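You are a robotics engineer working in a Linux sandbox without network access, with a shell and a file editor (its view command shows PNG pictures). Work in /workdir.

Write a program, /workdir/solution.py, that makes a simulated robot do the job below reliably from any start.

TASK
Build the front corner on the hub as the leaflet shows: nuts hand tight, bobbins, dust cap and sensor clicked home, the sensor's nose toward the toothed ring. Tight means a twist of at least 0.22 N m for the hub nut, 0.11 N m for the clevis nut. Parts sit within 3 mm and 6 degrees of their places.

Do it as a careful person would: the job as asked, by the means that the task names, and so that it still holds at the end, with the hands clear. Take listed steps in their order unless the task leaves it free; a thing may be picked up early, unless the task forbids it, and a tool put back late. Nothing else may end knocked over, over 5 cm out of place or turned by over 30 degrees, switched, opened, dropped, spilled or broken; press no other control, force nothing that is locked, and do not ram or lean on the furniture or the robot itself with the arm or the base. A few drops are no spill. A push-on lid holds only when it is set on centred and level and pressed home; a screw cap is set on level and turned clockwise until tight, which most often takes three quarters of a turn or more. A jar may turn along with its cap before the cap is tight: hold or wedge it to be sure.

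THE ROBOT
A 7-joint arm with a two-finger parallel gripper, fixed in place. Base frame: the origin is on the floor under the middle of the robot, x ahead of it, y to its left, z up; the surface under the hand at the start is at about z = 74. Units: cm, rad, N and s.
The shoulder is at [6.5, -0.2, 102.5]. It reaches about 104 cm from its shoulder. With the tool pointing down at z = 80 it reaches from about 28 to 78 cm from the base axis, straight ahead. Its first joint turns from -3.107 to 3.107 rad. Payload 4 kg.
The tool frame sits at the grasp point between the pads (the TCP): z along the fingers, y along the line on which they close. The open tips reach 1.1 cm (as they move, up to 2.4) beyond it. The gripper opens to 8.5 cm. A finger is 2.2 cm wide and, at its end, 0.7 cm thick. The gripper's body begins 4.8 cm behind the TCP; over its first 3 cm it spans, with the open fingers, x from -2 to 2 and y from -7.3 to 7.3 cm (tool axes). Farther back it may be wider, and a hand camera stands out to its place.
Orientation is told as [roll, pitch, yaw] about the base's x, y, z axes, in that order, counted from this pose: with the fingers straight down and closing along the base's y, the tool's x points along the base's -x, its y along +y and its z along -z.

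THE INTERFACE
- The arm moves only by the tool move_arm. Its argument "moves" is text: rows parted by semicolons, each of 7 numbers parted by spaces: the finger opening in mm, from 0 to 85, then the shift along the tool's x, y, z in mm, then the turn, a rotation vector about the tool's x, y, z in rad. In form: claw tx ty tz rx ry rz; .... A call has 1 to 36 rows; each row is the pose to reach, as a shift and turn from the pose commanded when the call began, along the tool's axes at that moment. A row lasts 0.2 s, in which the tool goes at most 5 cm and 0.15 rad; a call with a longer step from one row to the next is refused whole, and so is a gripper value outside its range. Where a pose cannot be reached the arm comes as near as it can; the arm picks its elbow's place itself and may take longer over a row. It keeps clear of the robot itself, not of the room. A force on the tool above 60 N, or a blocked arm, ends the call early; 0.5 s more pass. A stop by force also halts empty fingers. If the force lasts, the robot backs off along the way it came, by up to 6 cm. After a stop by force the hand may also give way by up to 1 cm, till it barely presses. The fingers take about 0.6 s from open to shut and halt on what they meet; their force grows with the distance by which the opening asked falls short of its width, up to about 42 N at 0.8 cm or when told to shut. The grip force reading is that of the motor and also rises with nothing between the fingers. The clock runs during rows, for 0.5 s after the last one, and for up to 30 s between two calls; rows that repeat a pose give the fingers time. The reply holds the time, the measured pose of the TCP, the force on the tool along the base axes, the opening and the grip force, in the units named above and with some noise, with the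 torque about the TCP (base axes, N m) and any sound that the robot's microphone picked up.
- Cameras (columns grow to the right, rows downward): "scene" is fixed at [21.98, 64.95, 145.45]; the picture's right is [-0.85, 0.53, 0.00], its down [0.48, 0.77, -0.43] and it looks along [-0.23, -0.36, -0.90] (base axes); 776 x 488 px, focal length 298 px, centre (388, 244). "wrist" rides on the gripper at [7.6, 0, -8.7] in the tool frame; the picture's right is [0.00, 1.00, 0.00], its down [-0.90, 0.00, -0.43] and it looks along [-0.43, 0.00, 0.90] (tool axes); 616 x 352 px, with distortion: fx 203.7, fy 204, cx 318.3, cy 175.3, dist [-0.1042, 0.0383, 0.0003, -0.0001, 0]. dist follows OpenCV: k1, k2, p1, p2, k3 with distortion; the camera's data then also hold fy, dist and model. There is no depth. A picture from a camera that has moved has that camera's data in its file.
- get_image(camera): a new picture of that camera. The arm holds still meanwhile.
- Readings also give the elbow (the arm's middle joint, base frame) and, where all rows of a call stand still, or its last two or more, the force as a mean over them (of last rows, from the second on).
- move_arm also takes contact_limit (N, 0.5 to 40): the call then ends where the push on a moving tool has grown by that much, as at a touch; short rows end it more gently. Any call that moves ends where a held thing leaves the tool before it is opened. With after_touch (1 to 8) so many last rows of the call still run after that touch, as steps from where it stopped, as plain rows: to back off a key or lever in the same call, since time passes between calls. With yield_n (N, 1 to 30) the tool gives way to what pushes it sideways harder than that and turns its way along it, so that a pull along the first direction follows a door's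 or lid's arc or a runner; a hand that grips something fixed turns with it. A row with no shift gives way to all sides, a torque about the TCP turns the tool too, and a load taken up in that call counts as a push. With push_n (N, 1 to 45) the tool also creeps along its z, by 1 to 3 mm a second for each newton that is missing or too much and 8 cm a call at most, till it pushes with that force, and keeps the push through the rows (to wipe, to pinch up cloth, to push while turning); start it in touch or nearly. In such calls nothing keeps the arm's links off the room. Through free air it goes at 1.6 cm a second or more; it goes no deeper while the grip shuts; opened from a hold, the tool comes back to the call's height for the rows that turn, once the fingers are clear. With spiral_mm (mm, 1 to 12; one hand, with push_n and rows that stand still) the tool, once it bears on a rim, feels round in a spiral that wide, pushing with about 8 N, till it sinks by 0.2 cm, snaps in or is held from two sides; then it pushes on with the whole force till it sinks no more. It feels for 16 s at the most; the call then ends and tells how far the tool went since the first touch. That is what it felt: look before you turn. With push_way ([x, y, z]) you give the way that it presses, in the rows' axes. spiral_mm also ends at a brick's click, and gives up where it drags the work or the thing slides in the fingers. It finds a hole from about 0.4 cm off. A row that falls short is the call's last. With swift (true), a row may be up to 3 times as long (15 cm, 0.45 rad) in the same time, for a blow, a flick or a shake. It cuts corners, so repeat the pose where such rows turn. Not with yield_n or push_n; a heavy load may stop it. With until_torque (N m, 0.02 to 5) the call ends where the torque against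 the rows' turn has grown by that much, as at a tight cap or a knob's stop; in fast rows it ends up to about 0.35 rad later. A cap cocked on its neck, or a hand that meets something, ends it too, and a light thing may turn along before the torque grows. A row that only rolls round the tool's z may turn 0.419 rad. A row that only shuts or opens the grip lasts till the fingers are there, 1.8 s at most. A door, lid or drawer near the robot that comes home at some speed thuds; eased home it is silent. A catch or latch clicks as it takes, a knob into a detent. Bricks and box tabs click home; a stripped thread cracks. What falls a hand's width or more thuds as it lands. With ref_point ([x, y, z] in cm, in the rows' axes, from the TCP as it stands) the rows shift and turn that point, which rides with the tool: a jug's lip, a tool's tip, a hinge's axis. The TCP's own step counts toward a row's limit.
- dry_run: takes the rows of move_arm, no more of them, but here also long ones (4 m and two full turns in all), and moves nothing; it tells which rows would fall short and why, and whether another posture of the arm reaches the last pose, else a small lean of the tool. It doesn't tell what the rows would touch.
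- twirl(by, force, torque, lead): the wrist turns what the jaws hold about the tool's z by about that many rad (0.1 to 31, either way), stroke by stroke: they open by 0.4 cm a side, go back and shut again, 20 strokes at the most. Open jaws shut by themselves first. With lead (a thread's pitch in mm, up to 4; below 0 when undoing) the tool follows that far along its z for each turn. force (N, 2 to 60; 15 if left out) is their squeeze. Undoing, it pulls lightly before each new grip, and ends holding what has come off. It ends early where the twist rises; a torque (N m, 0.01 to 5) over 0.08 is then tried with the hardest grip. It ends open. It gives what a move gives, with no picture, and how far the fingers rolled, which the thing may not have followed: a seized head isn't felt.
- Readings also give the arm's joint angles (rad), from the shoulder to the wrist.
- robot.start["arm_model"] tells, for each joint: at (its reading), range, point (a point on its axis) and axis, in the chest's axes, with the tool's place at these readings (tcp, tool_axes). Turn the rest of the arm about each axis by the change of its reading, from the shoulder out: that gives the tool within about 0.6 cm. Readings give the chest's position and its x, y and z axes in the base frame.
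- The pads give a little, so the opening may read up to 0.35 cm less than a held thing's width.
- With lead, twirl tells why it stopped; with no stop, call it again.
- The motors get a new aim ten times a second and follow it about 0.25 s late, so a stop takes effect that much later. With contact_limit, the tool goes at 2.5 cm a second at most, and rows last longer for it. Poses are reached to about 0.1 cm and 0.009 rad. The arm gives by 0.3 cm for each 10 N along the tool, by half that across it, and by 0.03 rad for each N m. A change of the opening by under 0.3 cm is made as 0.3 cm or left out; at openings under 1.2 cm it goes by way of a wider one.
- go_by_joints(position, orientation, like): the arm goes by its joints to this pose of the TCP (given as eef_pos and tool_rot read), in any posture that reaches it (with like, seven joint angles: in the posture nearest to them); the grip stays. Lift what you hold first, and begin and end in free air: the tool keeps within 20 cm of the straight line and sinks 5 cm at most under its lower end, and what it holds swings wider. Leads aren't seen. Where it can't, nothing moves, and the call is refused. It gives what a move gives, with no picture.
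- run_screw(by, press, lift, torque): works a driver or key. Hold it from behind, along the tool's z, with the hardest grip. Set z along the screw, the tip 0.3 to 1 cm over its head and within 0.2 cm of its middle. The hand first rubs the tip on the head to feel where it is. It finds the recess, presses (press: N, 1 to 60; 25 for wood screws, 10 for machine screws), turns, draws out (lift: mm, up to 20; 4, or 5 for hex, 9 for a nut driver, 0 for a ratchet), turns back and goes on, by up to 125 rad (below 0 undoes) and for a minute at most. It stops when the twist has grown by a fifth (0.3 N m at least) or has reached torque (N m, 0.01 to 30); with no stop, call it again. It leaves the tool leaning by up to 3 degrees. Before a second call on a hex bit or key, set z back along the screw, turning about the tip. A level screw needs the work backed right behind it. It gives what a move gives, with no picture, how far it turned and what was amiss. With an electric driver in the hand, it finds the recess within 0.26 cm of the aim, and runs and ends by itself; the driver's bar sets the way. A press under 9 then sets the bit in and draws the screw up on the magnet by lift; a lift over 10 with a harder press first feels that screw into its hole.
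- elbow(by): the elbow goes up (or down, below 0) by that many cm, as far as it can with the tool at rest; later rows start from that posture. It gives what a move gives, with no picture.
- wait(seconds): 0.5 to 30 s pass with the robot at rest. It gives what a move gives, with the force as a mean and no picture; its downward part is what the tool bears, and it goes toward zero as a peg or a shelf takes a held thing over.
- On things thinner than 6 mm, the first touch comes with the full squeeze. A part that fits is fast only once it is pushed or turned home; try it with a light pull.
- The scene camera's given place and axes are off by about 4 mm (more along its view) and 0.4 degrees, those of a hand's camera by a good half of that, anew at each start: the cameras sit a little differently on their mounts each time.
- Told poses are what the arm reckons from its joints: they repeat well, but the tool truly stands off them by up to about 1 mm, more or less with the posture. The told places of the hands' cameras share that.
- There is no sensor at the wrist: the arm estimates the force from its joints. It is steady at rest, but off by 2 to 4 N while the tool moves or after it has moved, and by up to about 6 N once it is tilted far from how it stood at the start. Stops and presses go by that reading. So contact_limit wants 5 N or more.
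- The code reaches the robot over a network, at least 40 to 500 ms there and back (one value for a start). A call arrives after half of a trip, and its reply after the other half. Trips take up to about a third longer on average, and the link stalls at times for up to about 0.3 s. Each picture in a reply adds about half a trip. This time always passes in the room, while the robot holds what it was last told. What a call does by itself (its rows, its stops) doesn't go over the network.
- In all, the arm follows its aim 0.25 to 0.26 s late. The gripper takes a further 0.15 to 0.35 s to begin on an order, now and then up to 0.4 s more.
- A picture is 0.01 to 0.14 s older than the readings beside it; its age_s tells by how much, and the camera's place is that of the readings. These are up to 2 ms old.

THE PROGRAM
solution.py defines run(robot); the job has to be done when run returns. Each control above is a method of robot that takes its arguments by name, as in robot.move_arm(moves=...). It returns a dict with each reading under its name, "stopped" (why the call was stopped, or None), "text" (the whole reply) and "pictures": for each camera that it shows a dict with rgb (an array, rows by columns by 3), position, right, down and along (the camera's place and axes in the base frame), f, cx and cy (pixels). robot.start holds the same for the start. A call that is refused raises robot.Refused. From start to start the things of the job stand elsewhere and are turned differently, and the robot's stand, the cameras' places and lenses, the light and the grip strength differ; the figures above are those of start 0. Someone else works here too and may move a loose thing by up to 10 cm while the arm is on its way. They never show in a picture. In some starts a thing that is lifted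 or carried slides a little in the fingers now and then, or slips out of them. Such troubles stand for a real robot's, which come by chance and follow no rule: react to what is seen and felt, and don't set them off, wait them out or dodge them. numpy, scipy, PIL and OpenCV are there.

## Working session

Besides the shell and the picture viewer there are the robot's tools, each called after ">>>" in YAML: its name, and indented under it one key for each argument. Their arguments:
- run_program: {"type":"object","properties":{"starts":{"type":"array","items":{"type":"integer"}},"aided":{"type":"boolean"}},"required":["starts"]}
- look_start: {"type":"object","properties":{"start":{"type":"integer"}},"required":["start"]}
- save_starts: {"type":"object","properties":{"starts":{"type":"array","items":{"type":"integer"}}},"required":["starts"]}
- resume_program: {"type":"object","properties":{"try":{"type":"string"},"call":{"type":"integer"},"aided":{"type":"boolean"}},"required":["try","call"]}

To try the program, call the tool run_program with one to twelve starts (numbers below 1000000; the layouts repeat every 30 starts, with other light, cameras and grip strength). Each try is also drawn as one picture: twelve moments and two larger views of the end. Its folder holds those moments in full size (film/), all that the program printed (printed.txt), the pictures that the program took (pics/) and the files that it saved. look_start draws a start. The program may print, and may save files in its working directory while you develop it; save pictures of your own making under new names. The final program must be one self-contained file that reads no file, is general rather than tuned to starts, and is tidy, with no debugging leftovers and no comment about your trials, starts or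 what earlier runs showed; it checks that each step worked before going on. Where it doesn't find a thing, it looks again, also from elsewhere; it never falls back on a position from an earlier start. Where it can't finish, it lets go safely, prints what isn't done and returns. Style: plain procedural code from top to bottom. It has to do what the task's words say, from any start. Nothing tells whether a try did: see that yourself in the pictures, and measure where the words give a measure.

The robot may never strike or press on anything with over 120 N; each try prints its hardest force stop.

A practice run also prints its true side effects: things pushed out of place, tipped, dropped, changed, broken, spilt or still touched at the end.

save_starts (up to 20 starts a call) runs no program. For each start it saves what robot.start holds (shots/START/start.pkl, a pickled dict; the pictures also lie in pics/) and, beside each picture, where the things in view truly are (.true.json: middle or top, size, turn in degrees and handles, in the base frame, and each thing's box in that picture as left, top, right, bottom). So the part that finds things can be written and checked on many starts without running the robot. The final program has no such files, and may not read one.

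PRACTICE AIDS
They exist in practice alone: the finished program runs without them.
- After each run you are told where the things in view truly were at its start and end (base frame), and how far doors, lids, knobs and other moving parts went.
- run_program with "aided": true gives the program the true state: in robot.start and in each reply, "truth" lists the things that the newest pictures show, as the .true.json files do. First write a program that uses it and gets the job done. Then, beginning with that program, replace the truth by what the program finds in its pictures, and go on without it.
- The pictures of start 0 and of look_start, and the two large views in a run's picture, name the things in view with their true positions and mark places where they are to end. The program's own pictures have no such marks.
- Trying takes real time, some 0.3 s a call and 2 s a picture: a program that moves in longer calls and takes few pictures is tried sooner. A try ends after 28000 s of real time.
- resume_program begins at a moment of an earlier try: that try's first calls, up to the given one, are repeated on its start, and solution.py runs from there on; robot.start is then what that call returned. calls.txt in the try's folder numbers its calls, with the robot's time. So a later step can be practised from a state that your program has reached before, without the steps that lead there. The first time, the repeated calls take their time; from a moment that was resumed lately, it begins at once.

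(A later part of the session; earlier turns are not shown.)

View /workdir/view/a.jpg

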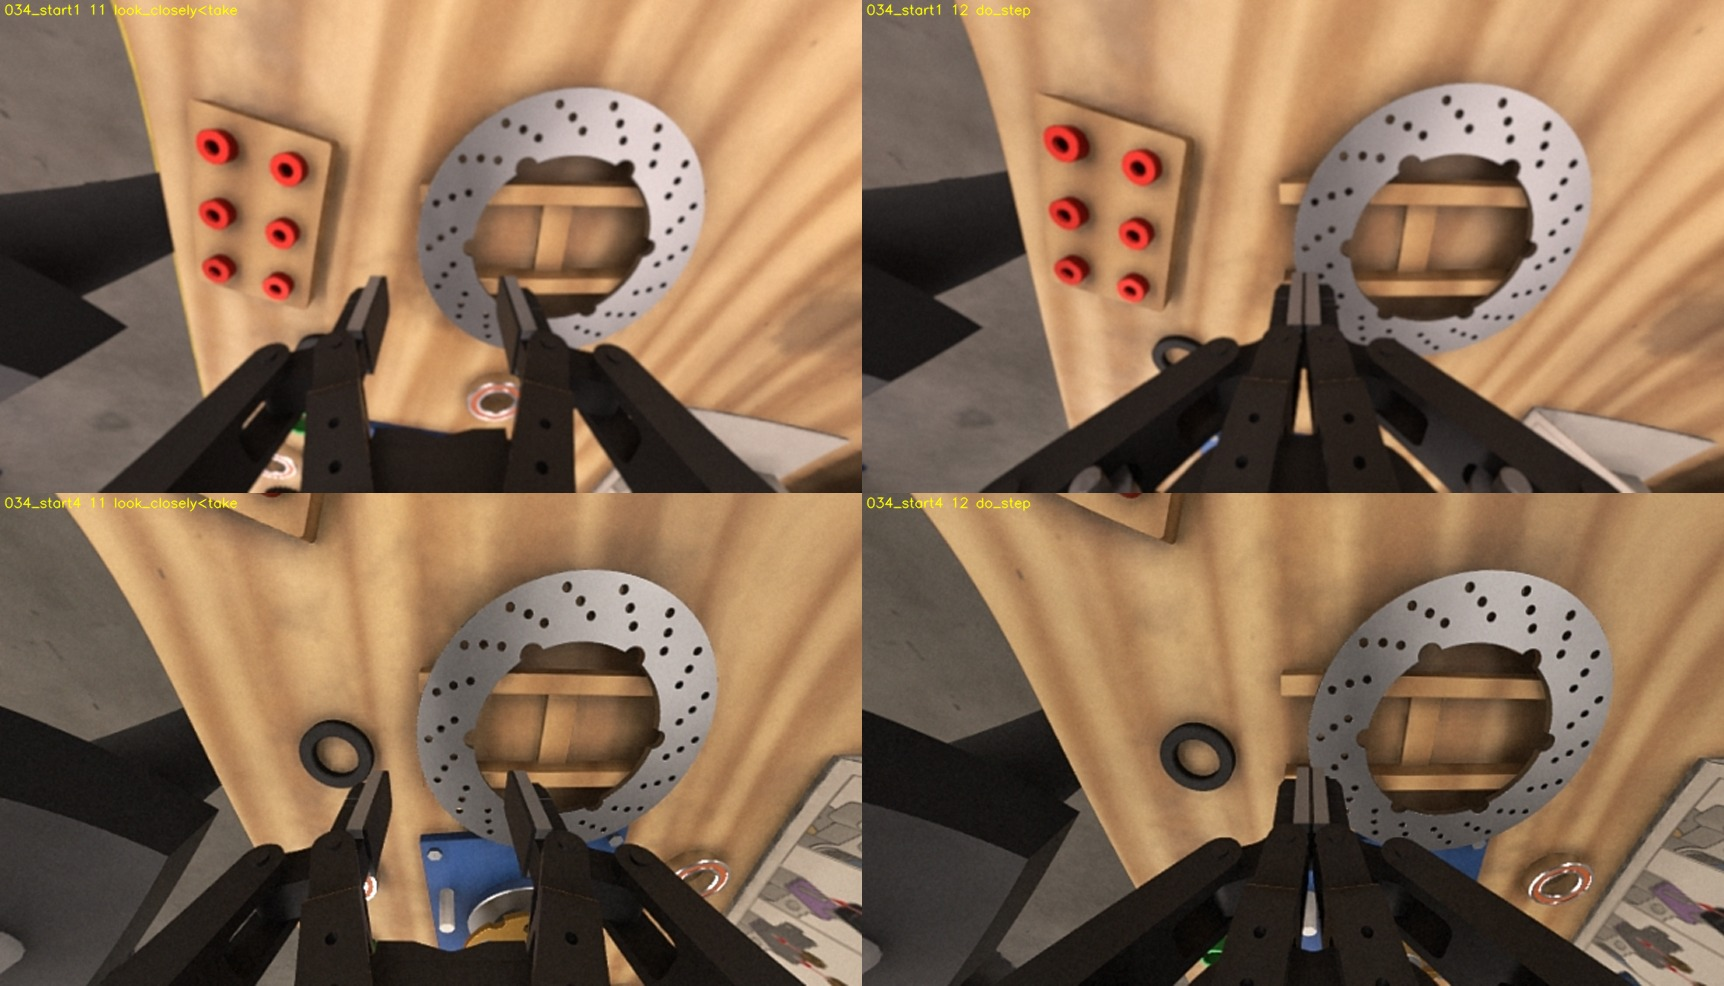

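```bash
cd /workdir && ls src dev && wc -l src/*
```

```text
dev:
base0.py
c.py
cam.py
devlog.py
dims.pkl
dims.py
e1.py
e10.py
e11.py
e12.py
e13.py
e14.py
e15.py
e16.py
e17.py
e18.py
e2.py
e3.py
e4.py
e5.py
e6.py
e7.py
e8.py
e9.py
env.py
f.py
hubdims.py
hubs.pkl
lint.py
m.py
mk.py
put.py
refit.py
show.py
stock0.pkl
stock10.pkl
stock11.pkl
stock23.pkl
stock24.pkl
stock25.pkl
stock27.pkl
stock28.pkl
stock29.pkl
stock3.pkl
stock5.pkl
stock8.pkl
stock9.pkl
sub.py
t1.py
t10.py
t11.py
t12.py
t13.py
t14.py
t15.py
t2.py
t3.py
t4.py
t5.py
t6.py
t7.py
t8.py
t9.py
tile.py
util.py
v.py

src:
00_head.py
10_shapes.py
20_parts.py
30_fit.py
40_motion.py
50_hub.py
60_find.py
70_pick.py
80_place.py
90_run.py
   79 src/00_head.py
  110 src/10_shapes.py
  107 src/20_parts.py
  114 src/30_fit.py
  213 src/40_motion.py
  111 src/50_hub.py
  130 src/60_find.py
  191 src/70_pick.py
  136 src/80_place.py
   84 src/90_run.py
 1275 total
```

```bash
cd /workdir && cat src/00_head.py src/10_shapes.py src/20_parts.py
```

```text
"""Builds the front corner on the hub, step by step as the leaflet shows.

Lengths are in mm and poses are 4 x 4 matrices in the base frame. Parts are found by colour and
outline in the wrist camera's pictures, and measured by fitting their edges to those pictures.
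"""
import cv2
import numpy as np
from scipy.ndimage import map_coordinates
from scipy.spatial.transform import Rotation

PI = np.pi
UP = np.array([0.0, 0.0, 1.0])


class Setback(Exception):
    """A step did not work out."""


# ---------------------------------------------------------------- poses

def pose(p=(0, 0, 0), turn=(0, 0, 0)):
    T = np.eye(4)
    T[:3, :3] = Rotation.from_rotvec(turn).as_matrix()
    T[:3, 3] = p
    return T


def flat(x=0.0, y=0.0, z=0.0, yaw=0.0):
    return pose((x, y, z), (0, 0, yaw))


def inv(T):
    return np.linalg.inv(T)


def apply(T, points):
    return np.asarray(points, float) @ T[:3, :3].T + T[:3, 3]


def shifted(T, by):
    return pose(by) @ T


def nudged(T, twist):
    """T shifted by twist[:3] and turned about its own origin by twist[3:], along the base axes."""
    moved = pose(turn=twist[3:]) @ T
    moved[:3, 3] = T[:3, 3] + twist[:3]
    return moved


def twist_between(A, B):
    return np.r_[B[:3, 3] - A[:3, 3], Rotation.from_matrix(B[:3, :3] @ A[:3, :3].T).as_rotvec()]


def lever(A, B):
    """Takes a twist about the origin of A to the same twist about the origin of B."""
    return np.block([[np.eye(3), np.cross(np.eye(3), (A - B)[:3, 3])], [np.zeros((3, 3)), np.eye(3)]])


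def yaw_of(T):
    return np.arctan2(T[1, 0], T[0, 0])


def lean_of(T):
    return np.arccos(np.clip(abs(T[2, 2]), 0, 1))


def wrap(angle, period=2 * PI):
    return (angle + period / 2) % period - period / 2


def heading(angle):
    return np.array([np.cos(angle), np.sin(angle), 0.0])


def norm(v):
    return np.linalg.norm(v, axis=-1)


# ---------------------------------------------------------------- outlines, as signed distances

def circle(r, cx=0.0, cy=0.0):
    return lambda x, y: np.hypot(x - cx, y - cy) - r


def box(x0, x1, y0, y1, corner=0.0):
    def distance(x, y):
        dx = np.maximum(x0 - x, x - x1) + corner
        dy = np.maximum(y0 - y, y - y1) + corner
        return np.hypot(np.maximum(dx, 0), np.maximum(dy, 0)) + np.minimum(np.maximum(dx, dy), 0) - corner
    return distance


def repeated(shape, count, phase=0.0):
    def distance(x, y):
        r, angle = np.hypot(x, y), wrap(np.arctan2(y, x) - phase, 2 * PI / count)
        return shape(r * np.cos(angle), r * np.sin(angle))
    return distance


def mirrored(shape):
    return lambda x, y: shape(x, np.abs(y))


def joined(*shapes):
    return lambda x, y: np.min([shape(x, y) for shape in shapes], axis=0)


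def cut(shape, *holes):
    return lambda x, y: np.maximum(shape(x, y), -joined(*holes)(x, y))


def ring(outer, inner):
    return cut(circle(outer), circle(inner))


def hexagon(flats):
    return repeated(lambda x, y: x - flats / 2, 6)


def taper(x0, half0, x1, half1):
    return lambda x, y: np.max([x0 - x, x - x1, np.abs(y) - np.interp(x, (x0, x1), (half0, half1))], axis=0)


def gear(root, tip, teeth):
    def distance(x, y):
        rise = np.clip(1.25 - 1.7 * np.abs(wrap(teeth * np.arctan2(y, x))) / PI, 0, 1)
        return np.hypot(x, y) - root - (tip - root) * rise
    return distance


def outline(shape, grid, reach, cell, spacing):
    """Points along a shape's outline, and the outward normals there."""
    loops = cv2.findContours((grid < 0).astype(np.uint8), cv2.RETR_LIST, cv2.CHAIN_APPROX_NONE)[0]
    picks = [loop[np.linspace(0, len(loop), max(8, int(len(loop) * cell / spacing)), False).astype(int), 0]
             for loop in loops if len(loop) > 8]
    points = np.vstack(picks) * cell - reach
    for _ in range(4):
        x, y = points.T
        slope = np.c_[shape(x + 0.05, y) - shape(x - 0.05, y), shape(x, y + 0.05) - shape(x, y - 0.05)] / 0.1
        size = np.maximum(norm(slope), 0.3)[:, None]
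        points = points - shape(x, y)[:, None] * slope / size ** 2
    return points, slope / size


def body(reach, *layers):
    """A body made of layers (outline, bottom, top, edges), all within reach of its axis.

    The edges that show in a picture: T all of the top outline, t and b the top and the bottom
    outline where they stand out against what is behind them.
    """
    cell, spacing = max(0.2, reach / 200), np.clip(reach / 40, 0.6, 1.6)
    axis = np.arange(-reach, reach + cell, cell)
    grids, rows = [], [np.zeros((0, 8))]
    for shape, bottom, top, edges in layers:
        grids.append(shape(*np.meshgrid(axis, axis)).astype(np.float32))
        for edge in edges:
            points, normals = outline(shape, grids[-1], reach, cell, spacing)
            tags = [bottom if edge == 'b' else top, 0, edge == 'T', len(grids) - 1]
            tags = np.tile(tags, (len(points), 1))
            rows.append(np.c_[points, tags[:, 0], normals, tags[:, 1:]])
    rows = np.vstack(rows)
    return dict(layers=layers, grids=grids, reach=reach, cell=cell, points=rows[:, :3], normals=rows[:, 3:6],
                creased=rows[:, 6] > 0, layer=rows[:, 7].astype(int), height=max(layer[2] for layer in layers))


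def inside(model, layer, points, margin=0.0):
    near = np.clip(points[..., 1::-1], -model['reach'], model['reach'])
    index = np.moveaxis(near + model['reach'], -1, 0) / model['cell']
    distance = map_coordinates(model['grids'][layer], index, order=1, mode='nearest')
    return distance + norm(points[..., 1::-1] - near) < margin


def pierces(model, starts, ways, near, far):
    """Which of the rays, given in the body's frame, pass through it between these distances."""
    hit = np.zeros(len(starts), bool)
    rise = np.where(np.abs(ways[:, 2]) < 1e-3, 1e-3, ways[:, 2])
    middle = -np.sum(starts * ways, axis=1)
    span = model['reach'] + model['height']
    for layer, (_, bottom, top, _) in enumerate(model['layers']):
        a, b = (bottom + 0.03 - starts[:, 2]) / rise, (top - 0.03 - starts[:, 2]) / rise
        first = np.maximum(np.maximum(np.minimum(a, b), near), middle - span)
        last = np.minimum(np.minimum(np.maximum(a, b), far), middle + span)
        test = np.flatnonzero((last > first) & ~hit)
        steps = first[test, None] + (last - first)[test, None] * np.linspace(0, 1, 10)
        hit[test] = inside(model, layer, starts[test, None] + steps[..., None] * ways[test, None], -0.05).any(axis=1)
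    return hit


# ---------------------------------------------------------------- the things of the job

STUD_X, STUD_Y = -80.0, 22.0
BOBBIN_CIRCLE = 56.2
NOTCHES = repeated(circle(6.35, BOBBIN_CIRCLE), 6, PI / 6)
STUD_HOLES = mirrored(circle(4.4, 0, STUD_Y))
CLEVIS_FACE = joined(box(-15, 15, -33, 33, 5.3), mirrored(box(-45.9, 0, 7.9, 15, 1.5)), box(-19, 0, -12, 12))
DRILLINGS = [repeated(circle(2.1, 69.15 + 7 * row), 18, np.radians(5 * row)) for row in range(3)]
UPRIGHT_FACE = joined(circle(35.65), box(-70, 39, -19.1, 19.1), taper(38.3, 19.1, 110, 13), circle(13, 110),
                      box(-97, -63, -34, 34, 6))
UPRIGHT_HOLES = [circle(29.5), circle(8.7, -50), circle(5.2, 45), circle(7.8, 67), circle(6.3, 87), circle(5.3, 110)]

# The hub's frame lies on the bench under the spindle, with x toward the tall pin.
HUB = body(140, (box(-100, 128, -82, 82), 0, 8.6, 't'), (circle(48), 8.6, 25, ''),
           (repeated(circle(6, 76), 3), 8.6, 41, 't'),
           (cut(circle(55.6), NOTCHES, repeated(circle(7.3, 40), 6)), 42.5, 46.2, 't'),
           (circle(22), 47, 53, ''), (circle(15), 53, 125, ''), (circle(12), 125, 135, ''),
           (circle(9, 110), 8.6, 75, ''), (circle(4.7, 110), 75, 105, ''))

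# The leaflet's frame lies in the middle of its foot; it leans back along y.
LEAFLET = body(225, *[(box(-215, 215, 0.45 * z - 3, 200), z, z + 40, '') for z in range(0, 280, 40)])

# A part's frame lies in its underside.
MODELS = {
    'brake disc': body(94, (cut(ring(90.1, 56.4), NOTCHES, *DRILLINGS), 0, 4.6, 'T')),
    'upright': body(126, (cut(UPRIGHT_FACE, *UPRIGHT_HOLES), 13, 35, 'T'), (ring(35.6, 23), 0, 26, ''),
                    (mirrored(circle(3.6, STUD_X, STUD_Y)), 35, 59.2, 'T')),
    'bobbin': body(12, (ring(9.1, 4.1), 9.1, 18.4, 'tb'), (circle(6), 0, 9.1, '')),
    'shim': body(37, (cut(box(-14.8, 14.8, -32.8, 32.8, 4.7), STUD_HOLES), 0.2, 3.3, 'tb')),
    'spacer': body(22, (ring(19.2, 15.95), 0.25, 14.1, 'tb')),
    'hub nut': body(27, (cut(hexagon(40.75), circle(14.9), ring(40, 23.1)), 0.3, 12, 'Tb')),
    'dust cap': body(19, (circle(15.85), -0.4, 11.5, 'tb'), (circle(13), 11.5, 13, '')),
    'clevis': body(50, (cut(CLEVIS_FACE, STUD_HOLES), 0, 11.5, 't')),
    'seal ring': body(28, (ring(25.05, 15.4), 1, 6.8, 'tb')),
    'toothed ring': body(31, (cut(gear(24.9, 28, 24), circle(15.35)), 0, 9.8, 't')),
    'bearing': body(30, (ring(23.9, 19), 11.5, 13.1, 'T'), (ring(27.5, 15.3), 0, 11.5, '')),
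    'sensor': body(18, (circle(7.9), 12, 34.3, 'tb'), (box(-14.5, -7, -3.9, 3.9), 19.6, 26, 'Tb'),
                   (circle(5), 0, 36, '')),
    'clevis nut': body(11, (circle(3), 11, 11, ''),
                       (cut(hexagon(13.5), circle(4.35), ring(20, 7.4)), 0, 11, 'T')),
}

# What these parts are laid out on, roughly.
RESTS = {
    'brake disc': body(100, (repeated(box(26, 38, -95, 95), 2), -16, 0, 'T')),
    'bobbin': body(35, (circle(32), -5, 9, '')),
    'sensor': body(37, (circle(34), -5, 12, '')),
    'shim': body(37, (box(-22, 22, -20, 20), -12, -1, '')),
}

# How many there are, how often each repeats in a turn, how high it lies over the bench when laid out,
# and the colours of its first layers.
KINDS = {
    'brake disc': (1, 6, 16, ('grey',)),
    'upright': (1, 1, 0, ('grey',)),
    'bobbin': (6, 0, 5, ('red',)),
    'shim': (1, 2, 12, ('purple',)),
    'spacer': (1, 0, 0, ('green',)),
    'hub nut': (1, 6, 0, ('blue',)),
    'dust cap': (1, 0, 0, ('yellow',)),
    'clevis': (1, 1, 0, ('black',)),
    'seal ring': (1, 0, 0, ('black',)),
    'toothed ring': (1, 24, 0, ('black',)),
    'bearing': (2, 0, 0, ('orange',)),
    'sensor': (1, 1, 5, ('black', 'orange')),
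    'clevis nut': (2, 6, 0, ('hollow',)),
}

# The leaflet's steps: the part, what it is fitted to, its seat there, how far above the seat it begins to
# engage, and how far above the seat the hand is done with lowering it.
STEPS = [dict(zip(('kind', 'base', 'seat', 'entry', 'short'), row)) for row in (
    ('brake disc', 'hub', flat(z=41.6), 8, 11),
    *[('bobbin', 'hub', flat(yaw=PI / 6 + k * PI / 3) @ flat(BOBBIN_CIRCLE, 0, 37), 10, 1.5)
      for k in (0, 3, 1, 4, 2, 5)],
    ('seal ring', 'hub', flat(z=53.6), 82, 57),
    ('bearing', 'hub', flat(z=62), 73, 5),
    ('spacer', 'hub', flat(z=74.5), 61, 0),
    ('upright', 'hub', flat(z=62), 73, 0),
    ('bearing', 'hub', flat(z=88.5), 47, 7),
    ('toothed ring', 'hub', flat(z=102), 33, 0),
    ('hub nut', 'hub', flat(z=112), 23, 6.3),
    ('dust cap', 'hub', flat(z=126), 9, 1),
    ('sensor', 'upright', flat(45, 0, 22.8), 12, 1.3),
    ('shim', 'upright', flat(STUD_X, 0, 35), 24, 3.5),
    ('clevis', 'upright', flat(STUD_X, 0, 38), 21, 0),
    ('clevis nut', 'upright', flat(STUD_X, STUD_Y, 50), 9, 6.2),
    ('clevis nut', 'upright', flat(STUD_X, -STUD_Y, 50), 9, 6.2))]
CLICKING = ('bobbin', 'dust cap', 'sensor')

# The pitch, and the torque to tighten to in N m: about twice the least that counts as tight.
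THREADS = {'hub nut': (1.5, 0.45), 'clevis nut': (1.0, 0.22)}

# Each colour is above zero where it holds. Its arguments tell how much lighter, redder and bluer than
# the bench's wood a pixel is, as logarithms.
COLOURS = {
    'wood': lambda light, red, blue: [0.17 - blue, blue + 0.35, red + 0.2, 0.25 - red, light + 1.0],
    'grey': lambda light, red, blue: [blue - 0.17, 0.55 - blue, -0.07 - red, red + 0.4, light + 0.5],
    'black': lambda light, red, blue: [blue - 0.1, 0.65 - blue, 0.05 - red, red + 0.45, (-0.3 - light) / 2],
    'hollow': lambda light, red, blue: [(-0.85 - light) / 7, 0.45 - red, 0.55 - blue],
    'red': lambda light, red, blue: [(red - 0.6) / 2, 0.6 - blue],
    'orange': lambda light, red, blue: [1.3 * (red + blue - 0.16), red + 0.05, 0.45 - blue, light + 0.9],
    'yellow': lambda light, red, blue: [-0.35 - blue, red + 0.3, light + 0.4],
    'green': lambda light, red, blue: [-0.35 - red, 0.2 - blue],
    'blue': lambda light, red, blue: [-0.35 - red, blue - 0.55],
    'purple': lambda light, red, blue: [red - 0.02, blue - 0.6],
}
```

```bash
cd /workdir && cat src/30_fit.py src/40_motion.py
```

```text
# ---------------------------------------------------------------- measuring in pictures

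def project(view, points):
    local = apply(inv(view['camera']), points)
    depth = np.maximum(local[..., 2], 1.0)
    x, y = local[..., 0] / depth, local[..., 1] / depth
    k1, k2, p1, p2, k3 = view['dist']
    r2 = np.minimum(x * x + y * y, 9.0)
    radial = 1 + r2 * (k1 + r2 * (k2 + r2 * k3))
    bent = [x * radial + 2 * p1 * x * y + p2 * (r2 + 2 * x * x), y * radial + p1 * (r2 + 2 * y * y) + 2 * p2 * x * y]
    return np.stack(bent, axis=-1) * view['focal'] + view['centre']


def sample(image, pixels, how=cv2.INTER_LINEAR):
    pixels = np.clip(pixels, -50, 5000).astype(np.float32)
    return cv2.remap(image, pixels[..., 0], pixels[..., 1], how)


def tip_reach(opening):
    """How far the fingertips stand out beyond the TCP; they swing on links of 57 mm."""
    return np.sqrt(57.15 ** 2 - (opening / 2 - 6) ** 2) - 32.6


def clear_of_hand(view, opening):
    """The pixels that neither the fingers nor the picture's border spoil."""
    clear = np.zeros(view['image'].shape[:2], np.uint8)
    clear[4:-4, 4:-4] = 1
    half, tip = opening / 2, tip_reach(opening)
    pad = [(11.5, half, tip), (11.5, half + 5, tip), (11.5, half + 5, tip - 39), (11.5, half, tip - 39)]
    back = [(9, half + 2, tip), (9, half + 9, tip), (10, half + 16, tip - 36), (10, half + 2, tip - 39)]
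    links = [(14, half + 2, tip - 36), (15, half + 32, tip - 42), (20, 75, -55), (19, 6, -58)]
    palm = [(16, 0, -48), (16, 40, -48), (38, 75, -70), (38, 0, -70)]
    for piece in (pad, back, links, palm):
        for side in (-1, 1):
            corners = [(front * x, side * y, z) for x, y, z in piece for front in (-1, 1)]
            hull = cv2.convexHull(np.rint(project(view, apply(view['tool'], corners))).astype(np.int32))
            cv2.fillConvexPoly(clear, hull, 0)
    return cv2.erode(clear, np.ones((3, 3), np.uint8))


def hidden(points, eye, things):
    """Which points one of these bodies hides from the eye."""
    hit = np.zeros(len(points), bool)
    for model, T in things:
        starts = apply(inv(T), points)
        ways = apply(inv(T), eye) - starts
        hit |= pierces(model, starts, ways / norm(ways)[:, None], 1.0, 300)
    return hit


def showing(model, T, view, others=()):
    """The indices of the body's edge points that this view shows."""
    points = apply(T, model['points'])
    keep = np.flatnonzero(sample(view['clear'], project(view, points)[None], cv2.INTER_NEAREST)[0])
    eye = view['camera'][:3, 3]
    local, normals = model['points'][keep], model['normals'][keep]
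    ways = apply(inv(T), eye) - local
    ways /= norm(ways)[:, None]
    starts = local + 0.1 * normals
    behind = pierces(model, starts, -ways, 0.3, 3.0) & ~model['creased'][keep]
    keep = keep[~(pierces(model, starts, ways, 0.3, 4.0) | pierces(model, starts, ways, 4.0, 300) | behind)]
    return keep[~hidden(points[keep], eye, others)]


def edge_offsets(model, T, view, chosen, search):
    """For edge points: how many pixels off the picture's edge lies, how clear it is, and pixels per mm."""
    points = apply(T, model['points'][chosen])
    pixels = project(view, points)
    rates = np.stack([project(view, points + 0.1 * axis) - pixels for axis in np.eye(3)], axis=2) / 0.1
    along = np.einsum('nij,nj->ni', rates, np.cross(UP, model['normals'][chosen]) @ T[:3, :3].T)
    along /= np.maximum(norm(along), 1e-6)[:, None]
    across = np.c_[-along[:, 1], along[:, 0]]
    steps = np.arange(-search - 1.5, search + 1.6, 0.5)
    line = pixels[:, None] + steps[None, :, None] * across[:, None]
    profile = np.mean([sample(view['image'], line + s * along[:, None], cv2.INTER_CUBIC) for s in (-0.7, 0, 0.7)], 0)
    slope = (profile[:, 4:] + profile[:, 3:-1] - profile[:, 1:-3] - profile[:, :-4]) / 3
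    grey = slope.mean(axis=2, keepdims=True)
    slope = norm(grey + 2.0 * (slope - grey))
    left, mid, right = slope[:, :-2], slope[:, 1:-1], slope[:, 2:]
    places = steps[3:-3]
    merit = mid * (mid >= left) * (mid > right) * np.exp(-0.5 * (places / search) ** 2)
    best = np.arange(len(points)), merit.argmax(axis=1)
    bend = np.minimum(left[best] - 2 * mid[best] + right[best], -1e-6)
    offset = places[best[1]] + np.clip(0.25 * (left[best] - right[best]) / bend, -0.5, 0.5)
    clarity = np.clip((mid[best] - 5) / 20, 0, 1) * (merit[best] > 0)
    return points, offset, clarity, np.einsum('ni,nij->nj', across, rates)


def edge_equations(model, T, view, chosen, search, origin):
    """Weighted equations for a twist of the body about origin, and the share of edges that agree."""
    points, offset, clarity, rate = edge_offsets(model, T, view, chosen, search)
    weight = np.sqrt(clarity / (1 + (offset / (0.25 * search)) ** 2)) / max(0.6, 0.15 * search)
    agree = (np.abs(offset) < 0.8) & (clarity > 0.15)
    return np.c_[rate, np.cross(points - origin, rate)] * weight[:, None], offset * weight, agree


def fit(model, T, views, slack, search=6, others=()):
    """Fits a body's pose to pictures. slack: how far each of the six freedoms may be off.

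    Returns the pose and the share of its edges that are found where they should be.
    """
    start, stiffness = T, np.diag(1 / np.maximum(slack, 1e-5) ** 2)
    searches = [s for s in (24, 16, 10, 6, 4, 2.5) if s <= search for _ in range(2)] + [1.5] * 4
    for turn, reach in enumerate(searches):
        if turn in (0, len(searches) - 4):
            chosen = [showing(model, T, view, others) for view in views]
        sets = [edge_equations(model, T, v, c, reach, T[:3, 3]) for v, c in zip(views, chosen) if len(c) > 10]
        if not sets:
            return start, 0.0
        A, b, agree = (np.concatenate(column) for column in zip(*sets))
        T = nudged(T, np.linalg.solve(A.T @ A + stiffness, A.T @ b + stiffness @ twist_between(T, start)))
    return T, agree.mean()


# ---------------------------------------------------------------- moving the arm

SHOULDER = np.array([60.0, 0.0, 1025.0])
WRIST_BEHIND_TCP = 310.0
ARM_SPAN = 718.0
CARRY = 62.0  # no loose part stands as high
GIVE = 0.55  # mm for each newton
CAMERA_ON_TOOL = pose((75.8, 0, -86.5), (0, -0.4453, 0)) @ flat(yaw=PI / 2)


def hand_at(place, yaw, tilt=0.0):
    """A tool pose with the fingers down, the camera toward yaw, and the fingers tilted that way."""
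    return flat(*place, yaw) @ pose(turn=(PI, 0, 0)) @ pose(turn=(0, tilt, 0))


def bearing_of(place):
    return np.arctan2(place[1] - SHOULDER[1], place[0] - SHOULDER[0])


def wrist_turn(T):
    return wrap(yaw_of(T) - bearing_of(T[:3, 3]))


def stretch(T):
    return norm(apply(T, (0, 0, -WRIST_BEHIND_TCP)) - SHOULDER)


def reachable(T):
    return 290 < stretch(T) < ARM_SPAN and abs(wrist_turn(T)) < 2.6


def within_reach(T):
    """The pose, leant toward the robot about the TCP as far as the arm's span demands."""
    while stretch(T) > ARM_SPAN + 2 and lean_of(T) < 1.2:
        T = nudged(T, np.r_[0, 0, 0, 0.004 * heading(bearing_of(T[:3, 3]) - PI / 2)])
    return T


def joint_effects(arm, reply):
    """The twist of the tool for a turn of each joint."""
    link, effects = pose(np.multiply(reply['chest position'], 10)), []
    for axis, point, at, angle in zip(arm['axis'], np.multiply(arm['point'], 10), arm['at'], reply['joint angles']):
        turned = link[:3, :3] @ axis
        effects.append(np.r_[np.cross(turned, np.multiply(reply['eef_pos'], 10) - apply(link, point)), turned])
        link = link @ pose(point, np.multiply(axis, angle - at)) @ pose(-point)
    return np.transpose(effects)


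def note(job, reply):
    """Takes the readings of a reply."""
    turn = Rotation.from_euler('xyz', reply['tool_rot']).as_rotvec()
    job['reckoned'] = pose(np.multiply(reply['eef_pos'], 10), turn) @ pose(turn=(0, PI, 0))
    job['effects'] = joint_effects(job['arm'], reply)
    job['tool'] = job['aim'] = nudged(job['reckoned'], job['effects'] @ job['joint errors'])
    job['opening'], job['reply'] = reply['width'] * 10, reply
    job['clicked'] = job['clicked'] or 'snap' in reply['text']
    log(job, reply)  # DEV
    return reply


def send(job, poses, **options):
    """One call of move_arm through these poses. job['aim'] follows the commanded pose."""
    begin = job['aim']
    rows = [np.r_[job['claw'], twist_between(pose(), inv(begin) @ T)] for T in poses]
    moves = '; '.join(' '.join(f'{value:.5f}' for value in row) for row in rows)
    reply = note(job, job['robot'].move_arm(moves=moves, **options))
    line = poses[-1][:3, 3] - begin[:3, 3]
    if 'left the tool' in reply['text'] and job['held'] is not None:
        job['held'] = None
        raise Setback(f"the {job['taken']['kind']} slipped out of the fingers")
    if reply['stopped'] and "row's line" in reply['stopped'] and norm(line) > 0.1:
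        job['aim'] = shifted(begin, line * (line @ (job['tool'] - begin)[:3, 3]) / (line @ line))
    elif 'push_n' in options:
        job['aim'] = shifted(job['tool'], -GIVE * max(reply['wrist_force'][2], 0) * UP)
    elif not reply['stopped']:
        job['aim'] = poses[-1]
    return reply


def way(begin, end):
    """Closely spaced poses along a straight line; the wrist turns the way that keeps it off its stop."""
    yaws = [bearing_of(T[:3, 3]) + wrist_turn(T) for T in (begin, end)]
    leans = [twist_between(pose(), inv(hand_at(T[:3, 3], yaw_of(T))) @ T)[3:] for T in (begin, end)]
    turn = abs(yaws[1] - yaws[0]) + norm(leans[1] - leans[0])
    count = int(max(norm(end[:3, 3] - begin[:3, 3]) / 12, turn / 0.1)) + 2
    return [hand_at(begin[:3, 3] * (1 - s) + end[:3, 3] * s, yaws[0] * (1 - s) + yaws[1] * s)
            @ pose(turn=leans[0] * (1 - s) + leans[1] * s) for s in np.linspace(0, 1, count)]


def rows_along(path, step):
    """Poses at most a step apart along a path, with a gentle start and end."""
    gaps = [twist_between(A, B) for A, B in zip(path, path[1:])]
    progress = np.cumsum([0] + [max(norm(gap[:3]) / step, norm(gap[3:]) / 0.135, 1e-6) for gap in gaps])
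    count = int(progress[-1] + 0.999)
    paces = np.r_[0.3, 0.7, np.ones(count - 2), 0.7, 0.3] if count > 2 else np.ones(count)
    places = np.interp(np.cumsum(paces) * progress[-1] / max(count, 1), progress, np.arange(len(path))) - 1e-6
    return [nudged(path[int(at)], at % 1 * gaps[int(at)]) for at in places]


def drive(job, rows, goal):
    """Runs these rows through free air. The next move makes up for most of what this one misses by."""
    rows = [within_reach(T) for T in rows + [goal] * 2]
    while rows:
        count = 1
        while count < min(36, len(rows)) and norm(twist_between(job['aim'], rows[count])[3:]) < 2.9:
            count += 1
        if send(job, rows[:count])['stopped']:
            raise Setback('the arm was stopped on its way')
        rows = rows[count:]
    scatter = np.array([0.15, 0.15, 0.15, 0.002, 0.002, 0.002])
    job['aim'] = nudged(job['tool'], np.clip(0.4 * twist_between(job['tool'], job['aim']), -scatter, scatter))


def move(job, *stations, step=45.0):
    """Straight from one pose to the next."""
    legs = zip((job['aim'],) + stations, stations)
    drive(job, [T for begin, end in legs for T in rows_along(way(begin, end), step)], stations[-1])


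def hand_points(opening):
    """Points on the fingers, their links, the palm and the camera, in the tool's frame."""
    half, tip = opening / 2, tip_reach(opening)
    bars = [(11, half, tip), (11, half + 8, tip), (11, half + 10, tip - 12), (11, half + 13, tip - 24),
            (14, half + 16, tip - 38), (14, half + 31, tip - 48), (14, half / 2 + 49, tip / 2 - 60), (14, 67, -72),
            (20, 0, -52), (20, 18, -52), (38, 0, -80), (30, 30, -80), (45, 0, -130)]
    points = [(front * x, side * y, z) for x, y, z in bars for front in (-1, 0, 1) for side in (-1, 1)]
    return np.array(points + [(x, y, -74) for x in (55, 78, 100) for y in range(-44, 45, 22)])


def loose_bodies(job, but=None):
    return [(MODELS[part['kind']], part['pose']) for part in job['loose'] if part is not but]


def obstacles(job, but=None):
    return job['fixtures'] + job['rests'] + loose_bodies(job, but)


def rise_over(things, points):
    """By how much these points must be raised to pass well over the bodies."""
    rise = 0.0
    for model, T in things:
        if norm(points[:, :2] - T[:2, 3]).min() < 1.5 * model['reach'] + 15:
            x, y, z = apply(inv(T), points).T
            for shape, _, top, _ in model['layers']:
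                rise = np.max((top + 14 - z)[shape(x, y) < 14], initial=rise)
    return rise


def travel(job, goal, step=42.0):
    """Up, across as low as the things on the bench allow, and down; the hand turns well in front of the leaflet."""
    points, things = hand_points(max(job['opening'], job['claw'])), obstacles(job)
    if job['held'] is not None:
        rim = MODELS[job['taken']['kind']]['points'][::6]
        points = np.vstack([points, apply(job['held'], rim), apply(job['held'], rim * (1, 1, 0))])
    ends = [shifted(T, max(job['bench'] + CARRY - apply(T, points)[:, 2].min(), 0) * UP) for T in (job['aim'], goal)]
    if norm(twist_between(*ends)[3:]) > 0.7:
        outward = job['hub'][:3, 1]
        ends[1:1] = [shifted(T, min(75 - (T - job['hub'])[:3, 3] @ outward, 0) * outward) for T in ends]
    path = [T for begin, end in zip(ends, ends[1:]) for T in way(begin, end)]
    rises, index = np.array([rise_over(things, apply(T, points)) for T in path]), np.arange(len(path))
    path = [shifted(T, np.max(rises - 14 * np.maximum(abs(index - k) - 1, 0)) * UP) for k, T in enumerate(path)]
    drive(job, rows_along([job['aim'], path[0]], step / 2) + rows_along(path, step)
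          + rows_along([path[-1], goal], step / 2), goal)


def settle(job, goal, point):
    """Brings a point of the tool closely over its goal, each time from above, since the arm sticks on tiny steps."""
    for _ in range(3):
        sag = (job['tool'] - job['aim'])[:3, :3] @ point[:3, 3]
        move(job, shifted(goal, 5 * UP - sag), shifted(goal, -sag), step=6)
        dbg('    miss', twist_between(goal @ point, job['tool'] @ point) * [1, 1, 1, 1e3, 1e3, 1e3])  # DEV
        if norm(((goal - job['tool']) @ point)[:2, 3]) < 0.5:
            return True
    return False


def set_claw(job, opening):
    job['claw'] = np.clip(opening, 0, 85)
    send(job, [job['aim']] * 2)


def lower(job, depth, limit=6):
    """Straight down by so much, or to a touch. Tells whether something was touched."""
    count = int(depth / 10) + 1
    poses = [shifted(job['aim'], -depth * (row + 1) / count * UP) for row in range(count)]
    return bool(send(job, poses, contact_limit=limit)['stopped'])


def as_view(job, picture):
    told = pose(np.multiply(picture['position'], 10))
    told[:3, :3] = Rotation.from_matrix(np.c_[picture['right'], picture['down'], picture['along']]).as_matrix()
    return dict(told=told, camera=told, image=picture['rgb'].astype(np.float32), opening=job['opening'],
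                effects=job['effects'], focal=np.array([picture['f'], picture.get('fy', picture['f'])]),
                centre=np.array([picture['cx'], picture['cy']]) - 0.5, dist=picture.get('dist', np.zeros(5)),
                clear=np.ones(picture['rgb'].shape[:2], np.uint8))


def mounted(job, view):
    """Gives a view of the wrist camera the place that the calibration finds for it."""
    told = shifted(view['told'], -np.median(job['camera shifts'], axis=0))
    view['tool'] = nudged(told @ inv(CAMERA_ON_TOOL), view['effects'] @ job['joint errors'])
    view['camera'] = view['tool'] @ CAMERA_ON_TOOL @ job['mount']
    view['clear'] = clear_of_hand(view, view['opening'])
    return view


def look(job):
    view = as_view(job, job['robot'].get_image(camera='wrist')['pictures']['wrist'])
    job['camera shifts'].append((view['told'] - job['reckoned'] @ CAMERA_ON_TOOL)[:3, 3])
    keep(job, view)  # DEV
    return mounted(job, view)
```

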